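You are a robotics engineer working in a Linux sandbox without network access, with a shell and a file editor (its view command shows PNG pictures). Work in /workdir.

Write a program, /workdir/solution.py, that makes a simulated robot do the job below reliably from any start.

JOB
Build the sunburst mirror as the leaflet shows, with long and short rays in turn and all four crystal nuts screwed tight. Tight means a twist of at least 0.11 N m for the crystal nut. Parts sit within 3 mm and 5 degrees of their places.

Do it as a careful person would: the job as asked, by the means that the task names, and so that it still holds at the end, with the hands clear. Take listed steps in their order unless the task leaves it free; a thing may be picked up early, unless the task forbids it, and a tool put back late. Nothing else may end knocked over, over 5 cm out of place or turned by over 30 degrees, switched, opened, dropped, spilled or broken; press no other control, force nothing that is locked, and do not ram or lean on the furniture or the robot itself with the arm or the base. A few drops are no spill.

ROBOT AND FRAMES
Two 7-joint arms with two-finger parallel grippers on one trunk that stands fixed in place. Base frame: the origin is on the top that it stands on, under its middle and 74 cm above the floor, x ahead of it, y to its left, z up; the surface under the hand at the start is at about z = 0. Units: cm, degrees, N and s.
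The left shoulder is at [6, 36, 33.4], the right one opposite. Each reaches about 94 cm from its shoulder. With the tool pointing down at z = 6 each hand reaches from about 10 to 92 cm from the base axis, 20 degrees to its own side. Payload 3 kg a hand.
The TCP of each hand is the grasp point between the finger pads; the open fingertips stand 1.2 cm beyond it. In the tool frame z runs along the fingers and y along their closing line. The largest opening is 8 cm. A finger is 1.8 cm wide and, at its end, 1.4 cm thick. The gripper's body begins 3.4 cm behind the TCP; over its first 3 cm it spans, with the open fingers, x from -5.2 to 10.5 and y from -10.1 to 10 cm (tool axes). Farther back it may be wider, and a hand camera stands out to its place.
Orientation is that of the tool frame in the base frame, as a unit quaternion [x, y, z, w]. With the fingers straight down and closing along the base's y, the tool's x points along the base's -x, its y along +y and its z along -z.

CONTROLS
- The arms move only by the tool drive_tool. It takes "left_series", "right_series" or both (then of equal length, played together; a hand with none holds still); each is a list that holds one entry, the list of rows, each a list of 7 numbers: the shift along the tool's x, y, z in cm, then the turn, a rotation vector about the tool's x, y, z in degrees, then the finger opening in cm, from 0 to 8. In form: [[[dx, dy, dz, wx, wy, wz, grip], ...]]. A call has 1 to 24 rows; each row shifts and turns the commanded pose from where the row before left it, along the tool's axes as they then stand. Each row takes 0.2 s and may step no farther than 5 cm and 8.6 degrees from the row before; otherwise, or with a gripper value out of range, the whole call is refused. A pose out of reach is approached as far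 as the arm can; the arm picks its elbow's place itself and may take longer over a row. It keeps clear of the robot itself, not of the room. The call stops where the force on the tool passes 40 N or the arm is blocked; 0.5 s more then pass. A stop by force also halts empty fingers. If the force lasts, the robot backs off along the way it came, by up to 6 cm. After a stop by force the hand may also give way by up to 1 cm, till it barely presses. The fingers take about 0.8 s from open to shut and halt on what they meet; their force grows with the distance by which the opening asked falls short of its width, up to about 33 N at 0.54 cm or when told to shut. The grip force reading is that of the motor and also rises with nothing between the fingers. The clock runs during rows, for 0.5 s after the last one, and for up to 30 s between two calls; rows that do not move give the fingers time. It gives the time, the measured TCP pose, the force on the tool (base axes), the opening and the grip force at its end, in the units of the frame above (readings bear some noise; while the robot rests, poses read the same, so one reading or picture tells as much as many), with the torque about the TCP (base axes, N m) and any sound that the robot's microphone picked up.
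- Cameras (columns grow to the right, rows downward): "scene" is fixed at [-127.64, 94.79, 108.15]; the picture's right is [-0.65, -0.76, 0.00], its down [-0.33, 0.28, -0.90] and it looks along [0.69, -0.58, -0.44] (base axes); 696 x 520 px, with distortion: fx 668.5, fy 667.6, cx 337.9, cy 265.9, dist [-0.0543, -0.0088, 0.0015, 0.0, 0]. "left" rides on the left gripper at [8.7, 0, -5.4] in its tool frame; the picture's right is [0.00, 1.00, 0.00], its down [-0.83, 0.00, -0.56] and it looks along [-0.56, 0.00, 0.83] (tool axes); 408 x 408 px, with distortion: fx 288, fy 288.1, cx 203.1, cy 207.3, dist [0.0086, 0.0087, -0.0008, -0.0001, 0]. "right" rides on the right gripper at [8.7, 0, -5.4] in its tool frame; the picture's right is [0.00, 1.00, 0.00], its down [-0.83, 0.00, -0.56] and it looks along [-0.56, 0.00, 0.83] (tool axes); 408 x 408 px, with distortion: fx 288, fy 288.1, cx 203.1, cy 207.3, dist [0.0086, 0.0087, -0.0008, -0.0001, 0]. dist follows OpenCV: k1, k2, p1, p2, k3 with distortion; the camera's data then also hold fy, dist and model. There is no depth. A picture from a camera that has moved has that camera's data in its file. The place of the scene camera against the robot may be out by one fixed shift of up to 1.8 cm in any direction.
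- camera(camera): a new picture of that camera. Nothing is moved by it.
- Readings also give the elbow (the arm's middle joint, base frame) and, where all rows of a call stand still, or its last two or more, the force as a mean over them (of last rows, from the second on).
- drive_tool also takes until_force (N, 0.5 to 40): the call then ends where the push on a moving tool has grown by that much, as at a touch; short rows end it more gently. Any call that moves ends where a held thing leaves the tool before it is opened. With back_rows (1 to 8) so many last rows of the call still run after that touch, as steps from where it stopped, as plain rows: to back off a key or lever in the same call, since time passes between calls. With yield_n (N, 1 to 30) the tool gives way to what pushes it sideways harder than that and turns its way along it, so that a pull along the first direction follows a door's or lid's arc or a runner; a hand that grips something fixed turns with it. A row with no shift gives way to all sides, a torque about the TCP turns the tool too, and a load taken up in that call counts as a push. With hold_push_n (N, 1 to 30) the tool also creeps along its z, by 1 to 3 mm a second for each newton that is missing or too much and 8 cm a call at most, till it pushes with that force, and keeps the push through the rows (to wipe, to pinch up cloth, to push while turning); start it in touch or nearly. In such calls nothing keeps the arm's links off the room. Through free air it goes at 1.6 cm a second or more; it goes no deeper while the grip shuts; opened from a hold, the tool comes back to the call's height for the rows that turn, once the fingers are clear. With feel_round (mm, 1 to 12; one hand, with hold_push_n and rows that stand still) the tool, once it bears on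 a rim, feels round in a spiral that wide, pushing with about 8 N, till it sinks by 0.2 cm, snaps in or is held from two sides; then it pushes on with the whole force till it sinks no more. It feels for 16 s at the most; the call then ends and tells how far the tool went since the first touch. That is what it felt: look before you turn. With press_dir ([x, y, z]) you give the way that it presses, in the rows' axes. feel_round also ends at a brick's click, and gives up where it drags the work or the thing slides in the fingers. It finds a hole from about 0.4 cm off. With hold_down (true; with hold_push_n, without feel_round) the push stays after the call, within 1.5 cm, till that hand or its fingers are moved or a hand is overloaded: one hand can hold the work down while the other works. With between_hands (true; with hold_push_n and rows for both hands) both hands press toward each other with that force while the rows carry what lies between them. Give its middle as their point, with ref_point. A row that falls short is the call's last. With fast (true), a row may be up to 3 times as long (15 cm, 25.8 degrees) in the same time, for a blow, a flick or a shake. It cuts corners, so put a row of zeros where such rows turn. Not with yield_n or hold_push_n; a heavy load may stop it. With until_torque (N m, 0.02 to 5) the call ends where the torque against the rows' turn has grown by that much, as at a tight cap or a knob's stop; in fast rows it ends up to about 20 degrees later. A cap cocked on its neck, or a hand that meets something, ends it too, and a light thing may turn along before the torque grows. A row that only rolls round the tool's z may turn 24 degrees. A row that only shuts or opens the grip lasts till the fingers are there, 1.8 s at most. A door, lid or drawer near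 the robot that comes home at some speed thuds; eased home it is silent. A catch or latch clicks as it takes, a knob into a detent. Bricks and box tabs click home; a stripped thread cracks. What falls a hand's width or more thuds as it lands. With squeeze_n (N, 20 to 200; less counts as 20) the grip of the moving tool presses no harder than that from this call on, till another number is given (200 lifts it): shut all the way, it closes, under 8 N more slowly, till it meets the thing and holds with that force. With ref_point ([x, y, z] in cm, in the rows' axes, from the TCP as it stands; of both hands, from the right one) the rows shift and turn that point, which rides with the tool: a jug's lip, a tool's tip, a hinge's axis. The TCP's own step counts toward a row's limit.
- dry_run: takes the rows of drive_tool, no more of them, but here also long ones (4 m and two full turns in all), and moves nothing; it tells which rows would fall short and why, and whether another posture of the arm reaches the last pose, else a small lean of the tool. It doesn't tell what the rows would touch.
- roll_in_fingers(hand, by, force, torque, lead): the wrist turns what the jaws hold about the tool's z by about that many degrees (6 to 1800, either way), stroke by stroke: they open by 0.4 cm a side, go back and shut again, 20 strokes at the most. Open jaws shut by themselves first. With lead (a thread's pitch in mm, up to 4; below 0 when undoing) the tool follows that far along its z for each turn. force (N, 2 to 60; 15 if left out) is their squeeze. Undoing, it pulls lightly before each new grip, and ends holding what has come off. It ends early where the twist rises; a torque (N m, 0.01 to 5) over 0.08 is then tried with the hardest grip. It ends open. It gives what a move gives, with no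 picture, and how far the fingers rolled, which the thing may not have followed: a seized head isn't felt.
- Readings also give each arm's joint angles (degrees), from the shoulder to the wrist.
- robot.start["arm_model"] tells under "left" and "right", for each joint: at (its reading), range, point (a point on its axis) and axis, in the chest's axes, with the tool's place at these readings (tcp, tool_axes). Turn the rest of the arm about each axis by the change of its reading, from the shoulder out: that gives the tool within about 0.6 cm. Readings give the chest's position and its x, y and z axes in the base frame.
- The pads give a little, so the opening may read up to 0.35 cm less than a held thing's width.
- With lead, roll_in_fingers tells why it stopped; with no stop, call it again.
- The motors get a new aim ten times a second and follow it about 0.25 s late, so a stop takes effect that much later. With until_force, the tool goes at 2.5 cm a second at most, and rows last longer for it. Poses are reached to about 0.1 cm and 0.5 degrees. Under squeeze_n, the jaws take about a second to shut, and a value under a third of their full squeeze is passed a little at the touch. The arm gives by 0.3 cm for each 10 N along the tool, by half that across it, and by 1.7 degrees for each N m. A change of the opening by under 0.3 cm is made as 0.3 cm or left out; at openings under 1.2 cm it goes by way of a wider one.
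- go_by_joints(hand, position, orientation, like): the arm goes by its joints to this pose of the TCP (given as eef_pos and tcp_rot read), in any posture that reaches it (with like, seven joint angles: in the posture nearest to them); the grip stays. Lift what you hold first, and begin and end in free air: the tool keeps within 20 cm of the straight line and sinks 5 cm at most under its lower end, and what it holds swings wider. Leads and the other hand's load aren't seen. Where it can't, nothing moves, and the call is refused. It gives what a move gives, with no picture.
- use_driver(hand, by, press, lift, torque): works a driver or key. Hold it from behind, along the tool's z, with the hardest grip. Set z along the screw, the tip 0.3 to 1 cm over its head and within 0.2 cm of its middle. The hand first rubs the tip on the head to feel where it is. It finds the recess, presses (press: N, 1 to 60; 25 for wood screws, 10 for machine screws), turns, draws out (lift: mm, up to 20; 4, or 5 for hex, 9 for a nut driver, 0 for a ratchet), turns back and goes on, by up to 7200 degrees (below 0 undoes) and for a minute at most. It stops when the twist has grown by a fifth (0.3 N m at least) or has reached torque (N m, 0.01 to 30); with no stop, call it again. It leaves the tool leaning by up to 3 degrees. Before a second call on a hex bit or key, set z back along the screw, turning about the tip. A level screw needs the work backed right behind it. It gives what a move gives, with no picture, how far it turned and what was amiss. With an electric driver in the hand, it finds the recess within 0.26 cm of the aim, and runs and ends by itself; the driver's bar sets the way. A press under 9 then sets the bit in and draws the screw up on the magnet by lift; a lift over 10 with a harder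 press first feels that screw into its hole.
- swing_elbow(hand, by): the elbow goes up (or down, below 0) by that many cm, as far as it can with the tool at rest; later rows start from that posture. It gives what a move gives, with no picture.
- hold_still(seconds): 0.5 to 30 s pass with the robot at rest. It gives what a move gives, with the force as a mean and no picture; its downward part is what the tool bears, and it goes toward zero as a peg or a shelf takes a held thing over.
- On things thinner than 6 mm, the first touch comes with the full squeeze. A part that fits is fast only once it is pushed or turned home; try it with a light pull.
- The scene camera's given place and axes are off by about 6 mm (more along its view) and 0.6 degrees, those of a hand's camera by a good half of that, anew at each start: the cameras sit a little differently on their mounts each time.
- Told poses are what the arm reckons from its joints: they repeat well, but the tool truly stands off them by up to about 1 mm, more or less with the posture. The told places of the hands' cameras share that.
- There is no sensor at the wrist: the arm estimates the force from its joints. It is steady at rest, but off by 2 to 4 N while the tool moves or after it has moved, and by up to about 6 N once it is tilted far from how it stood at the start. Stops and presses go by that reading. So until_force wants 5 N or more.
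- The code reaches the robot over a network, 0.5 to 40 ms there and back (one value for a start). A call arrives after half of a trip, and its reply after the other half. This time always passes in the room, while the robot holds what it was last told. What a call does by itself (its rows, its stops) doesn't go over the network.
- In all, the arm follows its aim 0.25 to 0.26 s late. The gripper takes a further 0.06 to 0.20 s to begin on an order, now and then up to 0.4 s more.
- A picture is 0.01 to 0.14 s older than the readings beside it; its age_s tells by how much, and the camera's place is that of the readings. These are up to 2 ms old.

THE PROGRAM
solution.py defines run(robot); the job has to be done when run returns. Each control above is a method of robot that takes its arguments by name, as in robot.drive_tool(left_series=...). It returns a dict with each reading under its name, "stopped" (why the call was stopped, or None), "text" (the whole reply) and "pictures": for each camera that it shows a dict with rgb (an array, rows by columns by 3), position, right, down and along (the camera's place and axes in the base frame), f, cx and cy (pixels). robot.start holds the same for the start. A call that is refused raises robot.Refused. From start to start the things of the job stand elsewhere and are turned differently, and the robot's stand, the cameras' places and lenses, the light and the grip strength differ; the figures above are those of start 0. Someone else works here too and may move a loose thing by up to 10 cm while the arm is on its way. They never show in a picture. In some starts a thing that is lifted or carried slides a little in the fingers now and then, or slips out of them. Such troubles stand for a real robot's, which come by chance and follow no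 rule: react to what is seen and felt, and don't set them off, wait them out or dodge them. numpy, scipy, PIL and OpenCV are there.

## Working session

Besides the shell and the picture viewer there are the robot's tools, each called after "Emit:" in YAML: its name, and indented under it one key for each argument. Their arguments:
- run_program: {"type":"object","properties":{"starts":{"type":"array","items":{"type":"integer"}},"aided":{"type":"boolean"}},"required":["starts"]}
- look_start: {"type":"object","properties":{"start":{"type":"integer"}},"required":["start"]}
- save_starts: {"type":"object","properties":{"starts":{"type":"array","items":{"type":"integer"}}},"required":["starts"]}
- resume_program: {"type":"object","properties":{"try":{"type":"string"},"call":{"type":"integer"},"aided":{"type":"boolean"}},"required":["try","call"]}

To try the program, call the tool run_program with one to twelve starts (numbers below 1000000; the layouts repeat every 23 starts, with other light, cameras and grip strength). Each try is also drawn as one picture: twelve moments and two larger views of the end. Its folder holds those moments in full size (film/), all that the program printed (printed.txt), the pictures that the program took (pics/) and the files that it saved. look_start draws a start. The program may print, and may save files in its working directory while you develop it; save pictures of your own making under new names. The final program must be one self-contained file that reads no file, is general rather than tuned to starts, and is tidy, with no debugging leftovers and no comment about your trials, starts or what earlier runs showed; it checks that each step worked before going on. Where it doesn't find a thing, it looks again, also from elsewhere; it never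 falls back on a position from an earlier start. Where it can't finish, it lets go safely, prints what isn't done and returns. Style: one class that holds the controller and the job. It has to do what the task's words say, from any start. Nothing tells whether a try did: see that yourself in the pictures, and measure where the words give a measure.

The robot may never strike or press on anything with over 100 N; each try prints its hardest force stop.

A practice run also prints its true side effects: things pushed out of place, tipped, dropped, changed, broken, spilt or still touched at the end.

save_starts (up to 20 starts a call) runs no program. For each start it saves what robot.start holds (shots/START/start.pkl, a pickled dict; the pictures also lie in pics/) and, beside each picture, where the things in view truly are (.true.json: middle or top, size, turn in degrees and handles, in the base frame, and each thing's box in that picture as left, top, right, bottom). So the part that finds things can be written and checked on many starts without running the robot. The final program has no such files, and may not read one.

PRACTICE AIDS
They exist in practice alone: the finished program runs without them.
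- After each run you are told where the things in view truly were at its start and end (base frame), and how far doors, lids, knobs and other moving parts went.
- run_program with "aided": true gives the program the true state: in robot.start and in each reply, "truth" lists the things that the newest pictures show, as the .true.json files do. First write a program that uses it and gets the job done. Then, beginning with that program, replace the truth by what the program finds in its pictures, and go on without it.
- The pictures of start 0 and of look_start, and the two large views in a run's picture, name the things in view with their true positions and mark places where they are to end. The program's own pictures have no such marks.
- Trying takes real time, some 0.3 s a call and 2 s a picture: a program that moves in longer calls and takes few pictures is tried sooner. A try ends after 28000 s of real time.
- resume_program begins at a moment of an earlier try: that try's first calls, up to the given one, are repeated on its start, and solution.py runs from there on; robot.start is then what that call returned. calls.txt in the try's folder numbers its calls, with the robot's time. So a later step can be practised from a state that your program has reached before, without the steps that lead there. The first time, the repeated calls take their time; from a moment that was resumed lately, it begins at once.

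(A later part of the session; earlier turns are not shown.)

```bash
cd /workdir && sed -n 421,900p src/f_job.py
```

```text
            return False
        self.loose = without(self.loose, part)
        self.held, part.grip = part, np.linalg.inv(grasp)
        part.grip[[0, 2], 3] = grip[[0, 2], 3]
        if part.kind in GEM_AT:
            part.grip = pose(*part.grip[:3, 3] * [1, 0, 1], pitch=-polar(self.arm, goal)[4])
        part.width = self.width
        self.move(goal @ pose(z=CARRY / goal[2, 2]), 1.2)
        return self.still_held()

    def still_held(self):
        """Whether the part is still between the fingers. If not, it is looked for."""
        if abs(self.width - self.held.width) < 0.6 * self.held.width:
            return True
        self.held, place = None, self.hand @ self.held.grip
        self.opening = 8.0
        self.move(self.hand @ pose(z=3))
        self.search(place)
        return False

    def keep_out(self):
        """The cells of the map that the disc needs: its way to the work spot and the room around that."""
        points, start = map_points()[..., :2], self.disc.pose[:2, 3]
        way = self.spot[:2, 3] - start
        along = np.clip((points - start) @ way / max(way @ way, 1e-6), 0, 1)
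        reach = WORK_ROOM if self.fitted else PLATE_RADIUS + 2.5
        return ((np.linalg.norm(points - start - along[..., None] * way, axis=-1) < reach)
                | (np.linalg.norm(points - self.spot[:2, 3], axis=-1) < WORK_ROOM))

    def parking_places(self, shun):
        """Free poses on the table for the held part from which it is easy to take again, the nearest first."""
        part, heights, here = self.held, self.obstacles(), self.hand
        room, roomy = room_around((heights > 0) | self.keep_out() | shun), grown(heights, 0.75)
        beneath = levelled(np.linalg.inv(levelled(np.linalg.inv(part.grip))))
        hemmed, options = np.maximum(12 - room_around(self.ground > 5), 0), []
        for radius, bearing, turn in itertools.product(range(34, 70, 2), range(-100, 101, 2), range(-50, 51, 25)):
            hand = from_polar(self.arm, radius, bearing, 0, turn)
            options.append((distance(hand, here) + 0.5 * distance(hand, self.spot) + 0.05 * abs(turn)
                            + 2 * hemmed[map_cells(hand[:3, 3])], hand))
        offered = []
        for _, hand in sorted(options, key=lambda option: option[0]):
            place = hand @ beneath
            goal = place @ np.linalg.inv(part.grip)
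            if (room[map_cells(carry(place, underside(part.kind)))].min() > 2.0
                    and all(distance(place, other) > 4 for other in offered)
                    and self.is_free([goal, raised(goal, HOVER)], roomy, APPROACH_OPENING[part.kind])
                    and self.grasp_cost(part.kind, place, roomy) < 10):
                offered.append(place)
                yield place

    def park(self, shun=False):
        """Put the held part down on a free spot of the table."""
        part = self.held
        place = self.approach((place, *(raised(place, height) @ np.linalg.inv(part.grip) for height in (CARRY, 0, 9)))
                              for place in self.parking_places(shun))
        if not self.still_held():
            return
        if place is None:
            raise RuntimeError(f"there is no room to put down a {part.kind}")
        self.measure_held(self.look())
        self.move(raised(place, 1.0) @ np.linalg.inv(part.grip))
        self.lower(raised(place, -0.03) @ np.linalg.inv(part.grip), 0.25)
        if self.still_held():
            part.pose = place
            self.loose.append(part)
            self.release()

    def release(self):
        self.set_fingers(APPROACH_OPENING[self.held.kind])
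        self.held = None
        self.move(raised(self.hand, HOVER - 1), 2.5)

    def measure_held(self, view):
        """Measure how the part sits in the fingers. False if it can't be made out."""
        part = self.held
        fit = fit_edges([view], part.kind, view.hand @ part.grip, (0.3, 0.3, 0.06, 1, 1, 2), (10, 6, 4, 2.5, 2))
        if fit.quality < 0.6:
            return False
        part.grip = np.linalg.solve(view.hand, fit.pose)
        return True

    def free_up(self, part, *waiting):
        """For a part that can't be gripped, move a neighbour away or draw the part out. False if neither helps."""
        neighbours = [other for other in without(self.loose, part) if runs_into(footprint(part), other, 3)]
        if self.grasp_cost(part.kind, part.pose, self.obstacles([part] + neighbours)) < NO_GRASP <= self.effort(part):
            if self.clear_away(neighbours, footprint(part), part, *waiting):
                return True
        plans = sorted(itertools.islice(self.drags(part), 10 if part.kind in GEM_AT else 0), key=lambda plan: len(plan[3]))
        for touch, shift, swept, blockers in plans[:3] if waiting else plans:
            if self.clear_away(blockers, swept, part, *waiting) if blockers else self.draw_out(part, touch, shift):
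                return True
        return not waiting and any(self.draw_out(part, touch, shift) for touch, shift, _, _ in plans)

    def clear_away(self, parts, points, *waiting):
        """Take a step toward moving parts away from some points. False if that can't be done."""
        if len(without(parts, *waiting)) < len(parts):
            return False
        part = min(parts, key=self.effort)
        if self.effort(part) >= NO_GRASP:
            return self.free_up(part, *waiting)
        zone = np.zeros(MAP_SHAPE)
        zone[map_cells(points[points[:, 2] < 4])] = 1
        if self.pick(part):
            self.park(grown(zone, 3) > 0)
        return True

    def fingertip_touches(self, ray, heights):
        """Poses of the shut hand that press a fingertip on a ray, the most upright first."""
        touches = []
        for pitch, x, turn in itertools.product((10, -10, 22, -20, 32, 42, 50), (2.3, 3.6, 0.9, -0.6),
                                                (0, -20, 20, -40, 40, -65, 65)):
            spot = ray.pose @ pose(x, 0, RAY_TOP)
            tip = pose(*spot[:3, 3], polar(self.arm, spot)[1] + turn, pitch)
            touch = tip @ pose(-0.9 * np.sign(pitch), 0, 1.2)
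            if self.is_free([touch @ pose(z=height) for height in np.linspace(0, HOVER, 6)], heights, 0):
                touches.append((abs(pitch) + 8 * abs(x - 2.3) + 0.15 * abs(turn), touch))
        return [touch for _, touch in sorted(touches, key=lambda option: option[0])]

    def drags(self, ray):
        """Ways to draw a ray to where it is easy to grip, or else away from the arm's base, the shortest first.

        Each is the touch, the shift, the points that ray and hand pass, and the loose parts in their way.
        """
        fixed, others = self.obstacles(self.loose), without(self.loose, ray)
        touches, roomy, options = self.fingertip_touches(ray, fixed)[:12], grown(fixed, 0.75), []
        for angle, length in itertools.product(range(0, 360, 15), range(4, 26, 3)):
            shift = pose(*carry(pose(yaw=angle), [length, 0, 0]))
            swept = np.vstack([footprint(ray) + shift[:3, 3] * done / length for done in np.arange(2, length + 0.1, 0.5)])
            if not fixed[map_cells(swept)].any():
                options.append((length + 20 * sum(runs_into(swept, part, 1.0) for part in others), shift, swept))
        options.sort(key=lambda option: option[0])
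        for helps in (lambda place: self.grasp_cost(ray.kind, place, roomy) < 28,
                      lambda place: distance(ray.pose, self.arm.base) + 3.5 < distance(place, self.arm.base) < 26):
            for _, shift, swept in (option for option in options[:80] if touches and helps(option[1] @ ray.pose)):
                plans = []
                for touch in touches:
                    path = through(touch @ pose(z=HOVER), touch, shift @ touch, shift @ touch @ pose(z=HOVER))
                    points = np.vstack([swept] + [carry(place, hand_points(0)) for place in path])
                    plans.append(([part for part in others if runs_into(points, part, 0.8)], touch, path, points))
                for blockers, touch, path, points in sorted(plans, key=lambda plan: len(plan[0])):
                    if self.is_free(path, fixed, 0):
                        yield touch, shift, points, blockers
                        break

    def draw_out(self, ray, touch, shift):
        """Press a fingertip on a ray and draw it along. False if the arm can't get there."""
        if not self.approach([(True, touch @ pose(z=HOVER), touch, shift @ touch)], 0):
            return False
        touch = np.linalg.solve(ray.pose, touch)
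        if self.recognise(ray):
            touch = ray.pose @ touch
            self.move(raised(touch, 0.3), 2.0)
            press = dict(hold_push_n=8.0, press_dir=(-(touch @ HAND_TO_TOOL)[2, :3]).tolist())
            self.drive([self.hand], rests=6, **press)
            self.move(shift @ self.hand, 1.0, **press)
            ray.pose = pose(*(self.hand - touch)[:2, 3]) @ ray.pose
            self.move(self.hand @ pose(z=HOVER))
            self.relocate(ray)
        return True

    # -------------------------------------------------------------- the disc

    def in_the_way(self):
        zone = self.keep_out()
        return [part for part in self.loose if zone[map_cells(footprint(part))].any()]

    def suits(self, place, room, slack=0.0):
        return (WORK_RADIUS[0] - slack <= distance(place, self.arm.base) <= WORK_RADIUS[1] + slack
                and room[map_cells(place[:3, 3])] >= WORK_ROOM - slack)

    def choose_spot(self, room):
        """The spot with room for the whole sunburst that takes the least clearing and sliding."""
        start, best = self.disc.pose, (np.inf, None)
        least = min(room[map_cells(start[:3, 3])] - 0.5, WORK_ROOM - 2 if self.fitted else PLATE_RADIUS + 1)
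        points = [footprint(part) for part in self.loose]
        for radius, bearing in itertools.product(np.arange(*WORK_RADIUS, 1.5), range(-90, 91, 2)):
            spot = levelled(from_polar(self.arm, radius + 0.5, bearing, 0))
            way = np.linspace(start[:3, 3], spot[:3, 3], 20)
            if self.suits(spot, room) and room[map_cells(way)].min() >= least:
                gaps = [np.linalg.norm(corners[:, None] - way, axis=-1).min(0) for corners in points]
                cost = (sum(gap[-1] < WORK_ROOM or gap.min() < PLATE_RADIUS + 2.5 for gap in gaps)
                        + 0.05 * distance(start, spot) - 0.3 * min(room[map_cells(spot[:3, 3])], WORK_ROOM + 2))
                best = min(best, (cost, spot), key=lambda option: option[0])
        if best[1] is None:
            raise RuntimeError("there is no room to build the mirror")
        return best[1]

    def slide_disc(self):
        """Pull the disc by a leading stud toward the work spot, with a finger squarely behind the stud."""
        way = self.spot[:3, 3] - levelled(self.disc.pose)[:3, 3]
        heading, heights, options = way / np.linalg.norm(way), self.obstacles(self.assembly()), []
        trailed = 1 - np.exp(-np.linalg.norm(way) / 20)
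        for angle, pitch, side, askew in itertools.product(STUD_ANGLES, (0, 12, 22, 32), (90, -90), range(-60, 61, 15)):
            stud = self.disc.pose @ stud_at(angle)
            lever = (stud[:3, 3] - self.disc.pose[:3, 3]) / STUD_CIRCLE
            lead = lever @ heading
            lever = (1 - trailed) * lever + trailed * heading
            end = self.spot[:3, 3] + STUD_CIRCLE * lever / np.linalg.norm(lever)
            yaw = np.degrees(np.arctan2(way[1], way[0])) + side + askew
            grasp, goal = (pose(*point[:2], STUD_TOP + 0.15, yaw, pitch) for point in (stud[:3, 3], end))
            if lead > 0:
                options.append((abs(askew) + 0.5 * pitch - 60 * lead + 0.1 * abs(polar(self.arm, grasp)[3]),
                                angle, grasp, goal))
        chosen = self.approach((((angle, grasp, goal), grasp @ pose(z=HOVER), grasp, goal)
                                for _, angle, grasp, goal in sorted(options, key=lambda option: option[0])
                                if self.is_free(straight(goal, grasp) + [grasp @ pose(z=HOVER)], heights, 2.0)),
                               APPROACH_OPENING["disc"])
        if chosen is None:
            raise RuntimeError("the disc can't be slid to where there is room")
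        if not self.track_disc(self.look()):
            return
        angle, grasp, goal = chosen
        grasp[:2, 3] = (self.disc.pose @ stud_at(angle))[:2, 3]
        if self.move(grasp @ pose(z=2)) and self.lower(grasp):
            self.set_fingers(0)
            if self.width > 0.2:
                self.move(raised(goal, 0.1), 0.8)
                self.disc.pose = pose(*(self.hand[:3, 3] - grasp[:3, 3])) @ self.disc.pose
            self.set_fingers(APPROACH_OPENING["disc"])
        self.move(self.hand @ pose(z=HOVER))

    def place_disc(self):
        """See to it that the disc stands within reach, with room for its rays."""
        room = room_around(self.ground > 0)
        for _ in range(60):
            if self.suits(self.disc.pose, room, 1.3):
                self.spot = levelled(self.disc.pose)
            elif self.spot is None or not self.suits(self.spot, room):
                self.spot = self.choose_spot(room)
            blockers = self.in_the_way()
            if blockers:
                if self.pick(min(blockers, key=self.effort)):
                    self.park()
            elif distance(self.spot, self.disc.pose) > 0.01:
                self.slide_disc()
                self.find_disc()
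            else:
                return
        raise RuntimeError("no room could be made for the mirror")

    def effort(self, part):
        """How awkward it is to fetch a loose part."""
        return self.grasp_cost(part.kind, part.pose, self.obstacles([part])) + 0.2 * distance(part.pose, self.hand)

    # -------------------------------------------------------------- building

    def free_seats(self):
        """The free seats for the held part that the hand has room at, the handiest first."""
        part, heights = self.held, self.obstacles(self.assembly())
        wrist, options = polar(self.arm, self.hand)[3], []
        for seat in seats(part.kind):
            goal = self.above(seat, 0)
            if any(other.kind == part.kind and distance(other.seat, seat) < 1 for other in self.fitted):
                continue
            if part.kind == "mirror" and min(distance(goal, self.disc.pose @ stud_at(a)) for a in STUD_ANGLES) < 3.6:
                continue
            if self.is_free([goal, raised(goal, 4)], heights, APPROACH_OPENING[part.kind]):
                options.append((abs(polar(self.arm, goal)[3] - wrist / 2), seat))
        return [seat for _, seat in sorted(options, key=lambda option: option[0])]

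    def above(self, seat, height):
        """The hand's pose that holds its part so high above a seat."""
        return raised(self.disc.pose @ seat, height) @ np.linalg.inv(self.held.grip)

    def line_up(self, seat, height, tolerance):
        """Steer the held part by sight until it stands right above its seat. False if that fails."""
        for _ in range(4):
            view = self.look()
            if not (self.measure_held(view) and self.track_disc(view)):
                return False
            miss = offset(raised(self.disc.pose @ seat, height), self.hand @ self.held.grip)
            if np.linalg.norm(miss[:2]) < tolerance and abs(miss[2]) < 0.3 and np.linalg.norm(miss[3:]) < 1.5:
                return True
            self.move(self.above(seat, height), 1.5)
            tolerance += 0.05
        return False

    def sink(self, seat):
        """Lower the lined-up part onto its seat. False if it hangs on something."""
        part = self.held
        rest = THREAD_LENGTH if part.kind == "nut" else 0

        def gap():
            return offset(self.disc.pose @ seat, self.hand @ part.grip)[2] - rest

        self.lower(self.above(seat, rest - 0.08), 0.17)
        if part.kind == "nut":
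            if gap() > 0.15:
                self.drive([self.hand], rests=4, hold_push_n=6.0, feel_round=3.0)
            return gap() < 0.17
        return gap() < 0.2 and self.is_seated(self.look(), part.kind, seat)

    def screw_on(self, seat):
        """Run the nut down its stud, a turn at a time, until it holds the twist twice in a row."""
        station, held_before = self.above(seat, 0.3), False
        for _ in range(13):
            self.call("roll_in_fingers", hand=self.side, by=360.0, force=15.0, torque=TWIST, lead=10 * THREAD_PITCH)
            self.opening = APPROACH_OPENING["nut"]
            holds = "twist" in (self.reading["stopped"] or "")
            if holds and held_before and self.reading["fingers rolled"] < 45:
                return True
            if self.reading["stopped"] and not holds:
                return False
            held_before = holds
            self.move(pose(*station[:3, 3], yaw_of(self.hand)))
        return False

    def put_in(self):
        """Put the held part on its seat and check that it sits there."""
        part = self.held
        if part.kind == "nut" and tilt_of(part.grip) > 4:
            return self.park()
        if part.kind in GEM_AT:
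            outsides, high, close = (2.5, 0), CARRY + 0.2 - PLATE_TOP, 1.45
        else:
            outsides, high = (0,), STUD_TOP + 0.7 - seats(part.kind)[0][2, 3]
            close = high - 0.25
        entries = [(seat, seat @ pose(x=outside)) for seat in self.free_seats() for outside in outsides]
        chosen = self.approach(((seat, entry), self.above(entry, high), self.above(seat, 0), self.above(seat, HOVER))
                               for seat, entry in entries)
        if not self.still_held():
            return
        if chosen is None:
            return self.park()
        seat, entry = chosen
        if not self.line_up(entry, high, 0.4):
            self.park()
            return self.find_disc()
        for _ in range(3):
            self.move(self.above(seat, close), 1.5)
            if not self.line_up(seat, close, 0.12):
                break
            if self.sink(seat):
                part.seat, part.tight = seat, part.kind == "nut" and self.screw_on(seat)
                self.fitted.append(part)
                self.release()
                return self.check_seated(part)
        if self.still_held():
            self.move(self.above(seat, high), 1.5)
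            self.move(self.above(entry, high), 1.5)
            self.park()

    def is_seated(self, view, kind, seat):
        """Whether a picture shows a part on its seat."""
        hub = carry(self.disc.pose, prism(((HUB_RADIUS, 0), (HUB_RADIUS, HUB_TOP))))
        fit = fit_edges([view], kind, self.disc.pose @ seat, (0.3, 0.3, 0.03, 0.2, 0.2, 3), (7, 4, 2.5, 2),
                        [hub] if kind in GEM_AT else ())
        return fit.quality > 0.55 and distance(fit.pose, self.disc.pose @ seat) < 0.27

    def check_seated(self, part):
        view = self.look()
        return self.track_disc(view) and self.is_seated(view, part.kind, part.seat)

    def add(self, kind):
        """Bring one more part of a kind to its place."""
        wanted = len(self.fitted) + 1
        for _ in range(14):
            self.place_disc()
            if not any(part.kind == kind for part in self.loose) and self.rise():
                self.survey()
            stock = [part for part in self.loose if part.kind == kind]
            if not stock:
                raise RuntimeError(f"a {kind} was not found")
            if self.pick(min(stock, key=self.effort)):
                self.put_in()
            if len(self.fitted) == wanted:
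                return
        raise RuntimeError(f"a {kind} would not go in")

    def build(self):
        self.choose_arm()
        self.survey()
        self.calibrate_close()
        self.place_disc()
        self.calibrate_close()
        for kind, count in KIT.items():
            for _ in range(count):
                self.add(kind)


def run(robot):
    SunburstBuilder(robot).build()
```

```bash
cd /workdir && cat src/c_vision.py
```

```text
# -------------------------------------------------------------------- vision

def make_view(picture, hand, opening):
    """A picture with its camera's data, its colour features and a mask of what the fingers leave clear."""
    left, _, right = np.linalg.svd(np.array([picture["right"], picture["down"], picture["along"]], float).T)
    told = pose(*picture["position"])
    told[:3, :3] = left @ right
    rgb = np.asarray(picture["rgb"], np.float32)
    red, green, blue = np.log(cv2.GaussianBlur(rgb, (0, 0), 1.0) + 4).transpose(2, 0, 1)
    sharp = cv2.GaussianBlur(rgb, (0, 0), 0.7)
    grey = sharp.mean(2, keepdims=True)
    view = SimpleNamespace(told=told, camera=told, hand=hand, opening=opening, size=rgb.shape[:2],
                           focal=np.array([picture["f"], picture.get("fy", picture["f"])]),
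                           centre=np.array([picture["cx"], picture["cy"]]),
                           distortion=picture.get("dist", (0, 0, 0, 0, 0)),
                           image=grey + 2 * (sharp - grey),
                           tones=np.dstack([blue - red, green - (red + blue) / 2, green]))
    set_mount(view, np.eye(4))
    return view


def set_mount(view, error):
    view.camera = view.told @ error
    view.clear = ~covered(view, [carry(view.hand, corners) for corners in finger_solids(view.opening)], 4)


def finger_solids(opening):
    half = opening / 2
    tip = box((-1.0, 1.0), (half - 0.1, half + 1.45), (-1.25, 1.0))
    shank = np.vstack([box((-1.0, 1.0), (half + 0.6, half + 1.7), [0.6]),
                       box((-1.3, 1.3), (half + 0.6, half + 3.3), [3.6])])
    return [corners * [1, side, 1] for corners in (tip, shank) for side in (1, -1)]


def project(view, points):
    seen = (np.asarray(points) - view.camera[:3, 3]) @ view.camera[:3, :3]
    depth = np.maximum(seen[..., 2], 1e-3)
    x, y = np.clip(seen[..., 0] / depth, -3, 3), np.clip(seen[..., 1] / depth, -3, 3)
    k1, k2, p1, p2, k3 = view.distortion
    square = np.minimum(x * x + y * y, 1.5)
    gain = 1 + square * (k1 + square * (k2 + square * k3))
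    return np.stack([x * gain + 2 * p1 * x * y + p2 * (square + 2 * x * x),
                     y * gain + p1 * (square + 2 * y * y) + 2 * p2 * x * y], -1) * view.focal + view.centre


def sample(image, pixels, outside=0.0):
    """Interpolated values of an image at an array of pixel positions."""
    flat = np.float32(pixels).reshape(-1, 2)
    padded = np.vstack([flat, np.zeros((1000 - len(flat) % 1000, 2), np.float32)]).reshape(-1, 1000, 2)
    values = cv2.remap(np.float32(image), padded, None, cv2.INTER_LINEAR, borderValue=(outside,) * 4)
    return values.reshape(-1, *image.shape[2:])[:len(flat)].reshape(np.shape(pixels)[:-1] + image.shape[2:])


def covered(view, bodies, margin=0):
    """Mask of the pixels on which convex bodies lie."""
    mask = np.zeros(view.size, np.uint8)
    for corners in bodies:
        cv2.fillConvexPoly(mask, cv2.convexHull(np.int32(project(view, corners).round())), 1)
    return cv2.dilate(mask, cv2.getStructuringElement(cv2.MORPH_ELLIPSE, (2 * margin + 1,) * 2)) > 0


def placed_solids(parts):
    return [carry(part.pose, corners) for part in parts for corners in solids(part.kind)]


def table_tone(views):
    """The commonest colour in pictures that look down on the table."""
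    tones = np.vstack([view.tones[::3, ::3][view.clear[::3, ::3]] for view in views])
    tones = tones[tones[:, 0] > np.percentile(tones[:, 0], 95) - 0.1]
    return np.median(tones, 0)


def ramp(values, zero, one):
    return np.clip((values - zero) / (one - zero), 0, 1)


def classify(view, tone):
    """Give a view maps, from 0 to 1, of the colours that matter, as they differ from the table's."""
    blueness, greenness, light = (view.tones - np.float32(tone)).transpose(2, 0, 1)
    blue = ramp(blueness, 0.1, 0.22)
    solid = np.maximum.reduce([ramp(blueness, -0.075, -0.135), blue, ramp(abs(greenness), 0.05, 0.1)])
    if (solid < 0.2).mean() > 0.05:
        light = light - np.median(light[solid < 0.2])
    pink = ramp(greenness, -0.17, -0.27)
    warm = ramp(blueness, -0.3, -0.45) * (1 - pink)
    grey = solid * (1 - warm) * (1 - pink) * (1 - blue)
    view.maps = dict(table=1 - solid, solid=solid, blue=blue, pink=pink, warm=warm, grey=grey,
                     dark=grey * ramp(light, -0.1, -0.35))


def colour_at(view, colour, points, hidden=None):
    """Values of a colour map at points in space; NaN where they can't be seen."""
    visible = view.clear if hidden is None else view.clear & ~hidden
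    return sample(np.where(visible, view.maps[colour], np.nan), project(view, points), np.nan)


def share(values, axis=-1):
    """Mean of the values that were seen; 0 where fewer than half were."""
    seen = np.isfinite(values)
    return np.where(seen.mean(axis) >= 0.5, np.nansum(values, axis) / np.maximum(seen.sum(axis), 1), 0)


def ground_grid(view, z, cell, reach=36.0):
    """Points of a level grid around the spot that the camera looks at."""
    eye, along = view.camera[:3, 3], view.camera[:3, 2]
    middle = eye + along * (z - eye[2]) / along[2]
    steps = np.arange(-1, 1, cell / min(reach, 1.1 * eye[2] + 4)) * min(reach, 1.1 * eye[2] + 4)
    return np.stack(np.broadcast_arrays(middle[0] + steps[:, None], middle[1] + steps[None], z), -1)


def ring_share(values, inner, outer, cell):
    """For each cell of a grid, the mean over a ring around it, where half of the ring was seen."""
    steps = np.arange(-int(outer / cell) - 1, int(outer / cell) + 2) * cell
    radius = np.hypot(steps[:, None], steps[None])
    kernel = np.float32((radius >= inner) & (radius <= outer))
    kernel /= kernel.sum()
    seen = cv2.filter2D(np.float32(np.isfinite(values)), -1, kernel, borderType=cv2.BORDER_CONSTANT)
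    total = cv2.filter2D(np.nan_to_num(values), -1, kernel, borderType=cv2.BORDER_CONSTANT)
    return np.where(seen > 0.5, total / np.maximum(seen, 0.5), 0)


def peaks(score, least, apart):
    """Indices of the local maxima of a grid, best first."""
    score, found = score.copy(), []
    while score.max() > least and len(found) < 30:
        row, column = np.unravel_index(score.argmax(), score.shape)
        found.append((row, column))
        score[max(0, row - apart):row + apart + 1, max(0, column - apart):column + apart + 1] = -np.inf
    return found


# Round parts are told by the colours of rings around their middle: (colour,
# inner radius, outer radius, least share). Each list begins with the height.
RING_PATTERNS = {
    "disc": (0.5, ("dark", 7.8, 9.8, 0.45), ("table", 10.8, 12.0, 0.35), ("solid", 0, 9.8, 0.75),
             ("warm", 2.5, 6.2, 0.25)),
    "mirror": (0.7, ("warm", 4.0, 5.1, 0.7), ("table", 5.9, 6.8, 0.55), ("solid", 0, 3.3, 0.55)),
    "bezel": (0.8, ("warm", 5.0, 6.9, 0.3), ("solid", 5.0, 6.9, 0.8), ("table", 0, 3.7, 0.7),
              ("table", 7.9, 8.8, 0.5)),
    "nut": (2.1, ("solid", 0, 0.85, 0.7), ("grey", 0, 0.85, 0.3), ("table", 1.45, 2.0, 0.55)),
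}


def find_round(view, kind, hidden=None):
    """Rough poses of round parts of one kind."""
    z, *pattern = RING_PATTERNS[kind]
    cell = 0.125 if kind == "nut" else 0.2
    grid = ground_grid(view, z, cell)
    score, good = 0, True
    for colour, inner, outer, least in pattern:
        part = ring_share(colour_at(view, colour, grid, hidden), inner, outer, cell)
        score, good = score + part, good & (part > least)
    return [pose(*grid[index][:2]) for index in peaks(score * good, 0.1, int(pattern[0][2] * 2 / cell))]


def find_rays(view, kind):
    """Rough poses of rays: a gem of the right colour, with a bar of the right length leading from it."""
    cell, gem = 0.125, GEM_AT[kind]
    grid = ground_grid(view, 0.7, cell)
    colour = colour_at(view, GEM_COLOUR[kind], grid)
    score = ring_share(colour, 0, 0.75, cell) - ring_share(colour, 1.2, 1.7, cell)
    along = np.linspace(RAY_START + 0.3, gem - 1.2, 24)
    bar = box(along, (-0.15, 0.15), [0.7]) - [gem, 0, 0]
    flanks = np.vstack([box(along, (-1.5, 1.5), [0.6]), box([RAY_START - 1.0], np.linspace(-0.5, 0.5, 12), [0.6])])
    yaws = np.arange(0, 360, 1.5)
    turns = Rotation.from_euler("z", yaws[:, None], degrees=True).as_matrix().transpose(0, 2, 1)
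    found = []
    for index in peaks(score, 0.35, 10):
        middle = grid[index] * [1, 1, 0]
        inside = colour_at(view, "warm" if kind == "long ray" else "grey", middle + bar @ turns)
        filled = share(colour_at(view, "solid", middle + bar @ turns))
        beside = share(colour_at(view, "solid", middle + (flanks - [gem, 0, 0]) @ turns))
        fit = ndimage.uniform_filter1d(filled + 0.5 * share(inside) - 0.5 * beside, 5, mode="wrap")
        best = fit.argmax()
        if filled[best] > 0.6 and share(inside)[best] > 0.35 and beside[best] < 0.45:
            found.append(pose(*middle[:2], 0, yaws[best]) @ pose(x=-gem))
    return found


def edge_profiles(view, edges, place, steps, hidden):
    """Strength of the picture's edges across a model's edges: (usable, pixels, normals, strengths)."""
    points = carry(place, edges[:, :3])
    pixels = project(view, points)
    tangents = project(view, points + 0.01 * edges[:, 3:] @ place[:3, :3].T) - pixels
    normals = tangents[:, ::-1] * [1, -1] / np.maximum(np.linalg.norm(tangents, axis=1, keepdims=True), 1e-9)
    visible = view.clear if hidden is None else view.clear & ~hidden
    usable = (sample(visible, pixels) > 0.99) & (abs(pixels - np.array(view.size)[::-1] / 2).max(1) < view.size[0] / 2 - 6)
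    line = pixels[:, None] + normals[:, None] * steps[:, None]
    change = sample(view.image, line + 0.7 * normals[:, None]) - sample(view.image, line - 0.7 * normals[:, None])
    return usable, pixels, normals, np.linalg.norm(change, axis=-1)


def eye_in(view, place):
    return np.linalg.solve(place, view.camera[:, 3])[:3]


def best_match(view, kind, places, hidden=None):
    """Of several poses of a part, the one whose edges show best."""
    scores = []
    for place in places:
        usable, _, _, strength = edge_profiles(view, edges_of(kind, eye_in(view, place)), place,
                                               np.array([-1.0, 0.0, 1.0]), hidden)
        scores.append(np.minimum(strength.max(1), 30)[usable].sum() / (usable.sum() + 5))
    return places[int(np.argmax(scores))]


def match_edges(view, edges, place, reach, hidden):
    """Pair a model's edge points with edges in a picture: (count in view, points, pixels, normals)."""
    steps = np.arange(-reach - 0.5, reach + 0.75, 0.5)
    usable, pixels, normals, strength = edge_profiles(view, edges, place, steps, hidden)
    before, here, after = strength[:, :-2], strength[:, 1:-1], strength[:, 2:]
    merit = np.where((here >= before) & (here > after) & (here > 5),
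                     np.sqrt(here) * (1 - 0.5 * (steps[1:-1] / (reach + 0.5)) ** 2), 0)
    index = np.arange(len(edges)), merit.argmax(1)
    shift = steps[index[1] + 1] + 0.25 * (before - after)[index] / np.minimum((before - 2 * here + after)[index], -1e-6)
    found = usable & (merit[index] > 0)
    return usable.sum(), edges[found, :3], (pixels + normals * shift[:, None])[found], normals[found]


def fit_edges(views, kind, start, spread, reaches=(6, 4, 2.5, 2), hiding=(), riders=(), mount=None):
    """Fit a part's edges to pictures.

    spread says how far the pose may be off along and about the part's own axes. hiding lists bodies that
    may stand in front of it. riders are things that sit on the part, as (kind, seats, hiding). If the camera's
    mount error is given, that is fitted as well. The result holds the pose, the mount error, the count of
    edge points in view and the share of them that were found.
    """
    spread = np.r_[spread, [0.5] * 3 + [0.7] * 3] if mount is not None else np.array(spread, float)
    change = np.zeros(6) if mount is None else np.r_[np.zeros(6), offset(np.eye(4), mount)]
    layers = [(view, name, seats, covered(view, bodies, 2)) for view in views
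              for name, seats, bodies in [(kind, [np.eye(4)], hiding), *riders] if seats]

    def settle(values):
        if mount is not None:
            for view in views:
                view.camera = view.told @ nudge(values[6:])
        return start @ nudge(values)

    def misses(values):
        place = settle(values)
        return np.concatenate([((project(view, carry(place, points)) - targets) * normals).sum(1)
                               for view, _, points, targets, normals in matches])

    for reach in reaches:
        place, matches = settle(change), []
        for view, name, seats, hidden in layers:
            edges = np.vstack([moved(edges_of(name, eye_in(view, place @ seat)), seat) for seat in seats])
            matches.append((view, *match_edges(view, edges, place, reach, hidden)))
        for _ in range(4):
            miss = misses(change)
            slopes = np.stack([(misses(change + step) - miss) * 1e3 for step in np.eye(len(change)) * 1e-3], 1)
            scale = max(0.5, reach / 4)
            weight = 1 / (1 + (miss / scale) ** 2) / (3 * scale) ** 2
            change -= np.linalg.solve(slopes.T @ (slopes * weight[:, None]) + np.diag(spread ** -2.0),
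                                      slopes.T @ (miss * weight) + change * spread ** -2.0)
    count = sum(match[1] for match in matches)
    return SimpleNamespace(pose=settle(change), count=count, quality=(abs(misses(change)) < 1.2).sum() / max(count, 10),
                           mount=None if mount is None else nudge(change[6:]))


ON_TABLE = (1.0, 1.0, 0.01, 0.01, 0.01, 8.0)
TURN_PERIOD = {"disc": 30, "bezel": 90, "nut": 45}


def orient_bezel(view, place):
    """The turn of the bezel at which its holes show, with plain metal instead of crystals on both sides."""
    roughness = np.minimum(np.hypot(*np.gradient(view.image, axis=(0, 1))).sum(2), 25)
    roughness[~view.clear] = np.nan
    rim, plain = ring(BEZEL_HOLE, BEZEL_FLOOR, 12), box((-0.35, 0, 0.35), (-0.85, -0.65, 0.65, 0.85), [BEZEL_FLOOR])
    turns, scores = [place @ pose(yaw=angle) for angle in np.arange(0, 90, 1.5)], []
    for turned in turns:
        holes = np.array([carry(turned @ stud_at(angle), np.vstack([rim, plain])) for angle in STUD_ANGLES])
        values = sample(roughness, project(view, holes), np.nan)
        scores.append(np.sum(share(values[:, :len(rim)]) - 1.5 * share(values[:, len(rim):])))
    return turns[np.argmax(scores)]


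def fit_rough(view, kind, place, hiding=()):
    """Sharpen the rough pose of a part that lies on the table."""
    if kind in TURN_PERIOD:
        reach = 0.35 * view.focal[0] / np.linalg.norm(eye_in(view, place))
        place = fit_edges([view], kind, place, (1, 1, 0.01, 0.01, 0.01, 0.01), (reach + 1, 3), hiding).pose
        if kind == "bezel":
            place = orient_bezel(view, place)
        else:
            turns = [place @ pose(yaw=angle) for angle in np.linspace(0, TURN_PERIOD[kind], 15, endpoint=False)]
            place = best_match(view, kind, turns, covered(view, hiding, 2))
    elif kind in GEM_AT:
        place = fit_edges([view], kind, place, (0.05, 1, 0.01, 0.01, 0.01, 8), (6, 3), hiding).pose
        shifts = [place @ pose(x=shift) for shift in np.arange(-0.72, 0.73, 0.08)]
        place = best_match(view, kind, shifts, covered(view, hiding, 2))
    return fit_edges([view], kind, place, ON_TABLE, (3, 2, 2), hiding)


def calibrate(views, place, mount):
    """Fit the camera's mount error and the disc's pose to pictures of the bare disc, taking in one at a time."""
    for count in range(1, len(views) + 1):
        fit = fit_edges(views[:count], "disc", levelled(place), ON_TABLE, (10, 7, 5, 3, 2, 2), mount=mount)
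        place, mount = fit.pose, fit.mount
    return fit


def presence(view, part, others=()):
    """How well a part's shape stands out from the table: 1 at best; None where the view can't tell."""
    bodies = placed_solids([part])
    pixels = project(view, np.vstack(bodies))
    scale = view.focal[0] / np.linalg.norm(eye_in(view, part.pose))
    inside = covered(view, bodies)
    around = covered(view, bodies, round(0.8 * scale) + 1) & ~covered(view, bodies, round(0.2 * scale) + 1)
    if part.kind == "bezel":
        hole = covered(view, [carry(part.pose, ring(BEZEL_INNER - 0.2, 0.3))])
        inside &= ~hole
        around |= hole & covered(view, [carry(part.pose, ring(WALL_INNER - 0.2, WALL_TOP))])
    visible = view.clear & ~covered(view, placed_solids(others), 2)
    framed = ((pixels > 2) & (pixels < np.array(view.size)[::-1] - 2)).all(1).mean()
    if framed < 0.75 or (inside & visible).sum() < 0.7 * inside.sum() or (around & visible).sum() < 20:
        return None
    return view.maps["solid"][inside & visible].mean() - view.maps["solid"][around & visible].mean()


def find_parts(views, kind, others=()):
    """Parts of one kind that lie on the table and agree with all the views, best first."""
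    sightings = []
    hiding = placed_solids(others)
    for view in views:
        rough = find_rays(view, kind) if kind in GEM_AT else find_round(view, kind, covered(view, hiding, 1))
        for place in rough:
            if (presence(view, SimpleNamespace(kind=kind, pose=place), others) or 0) > 0.4:
                fit = fit_rough(view, kind, place, hiding)
                part = SimpleNamespace(kind=kind, pose=levelled(fit.pose), quality=fit.quality)
                part.score = presence(view, part, others) or 0
                sightings.append(part)
    found = []
    for part in sorted(sightings, key=lambda part: -part.quality - part.score):
        if part.quality > 0.5 and all(distance(part.pose, other.pose) > 1.4 for other in found):
            scores = [score for score in (presence(view, part, others) for view in views) if score is not None]
            part.score = np.mean(scores) if scores else 0
            if part.score > 0.45:
                found.append(part)
    return sorted(found, key=lambda part: -part.quality - part.score)


def orient_bare_disc(views, place):
    """Of the twelve turns that fit the disc's slots, the one that also fits its studs."""
    turns = [place @ pose(yaw=angle) for angle in range(0, 360, 30)]
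    return max(turns, key=lambda turned: sum(stud_feet(view, turned) for view in views))


def stud_feet(view, place):
    """How little of the wedges' brass shows where the studs should stand."""
    feet = carry(place, ring(STUD_CIRCLE, WEDGE_TOP + 0.2, 4, phase=STUD_ANGLES[0]))
    return np.median(sample(view.tones[..., 0], project(view, feet)))


def orient_disc(view, place, fitted):
    """Sharpen a rough pose of the disc. Its rays give the turn; of equal turns, the least is taken."""
    rays = [part for part in fitted if part.kind in GEM_AT]
    if not rays:
        return orient_bare_disc([view], levelled(fit_rough(view, "disc", place).pose))
    middle = [carry(place, prism(((WALL_OUTER + 0.5, 0), (WALL_OUTER + 0.5, STUD_TOP))))]
    place = fit_edges([view], "disc", place, (1, 1, 0.01, 0.01, 0.01, 0.01), (8, 5, 3), middle).pose
    scores = {}
    for angle in range(-180, 180):
        turned = place @ pose(yaw=angle)
        gems = [share(colour_at(view, GEM_COLOUR[ray.kind],
                                carry(turned @ ray.seat, ring(0.65, 0.8, 8, x=GEM_AT[ray.kind])))) for ray in rays]
        scores[angle] = np.mean(gems) - abs(angle) / 600 + (stud_feet(view, turned) if len(rays) == len(fitted) else 0)
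    return levelled(place @ pose(yaw=max(scores, key=scores.get)))
```

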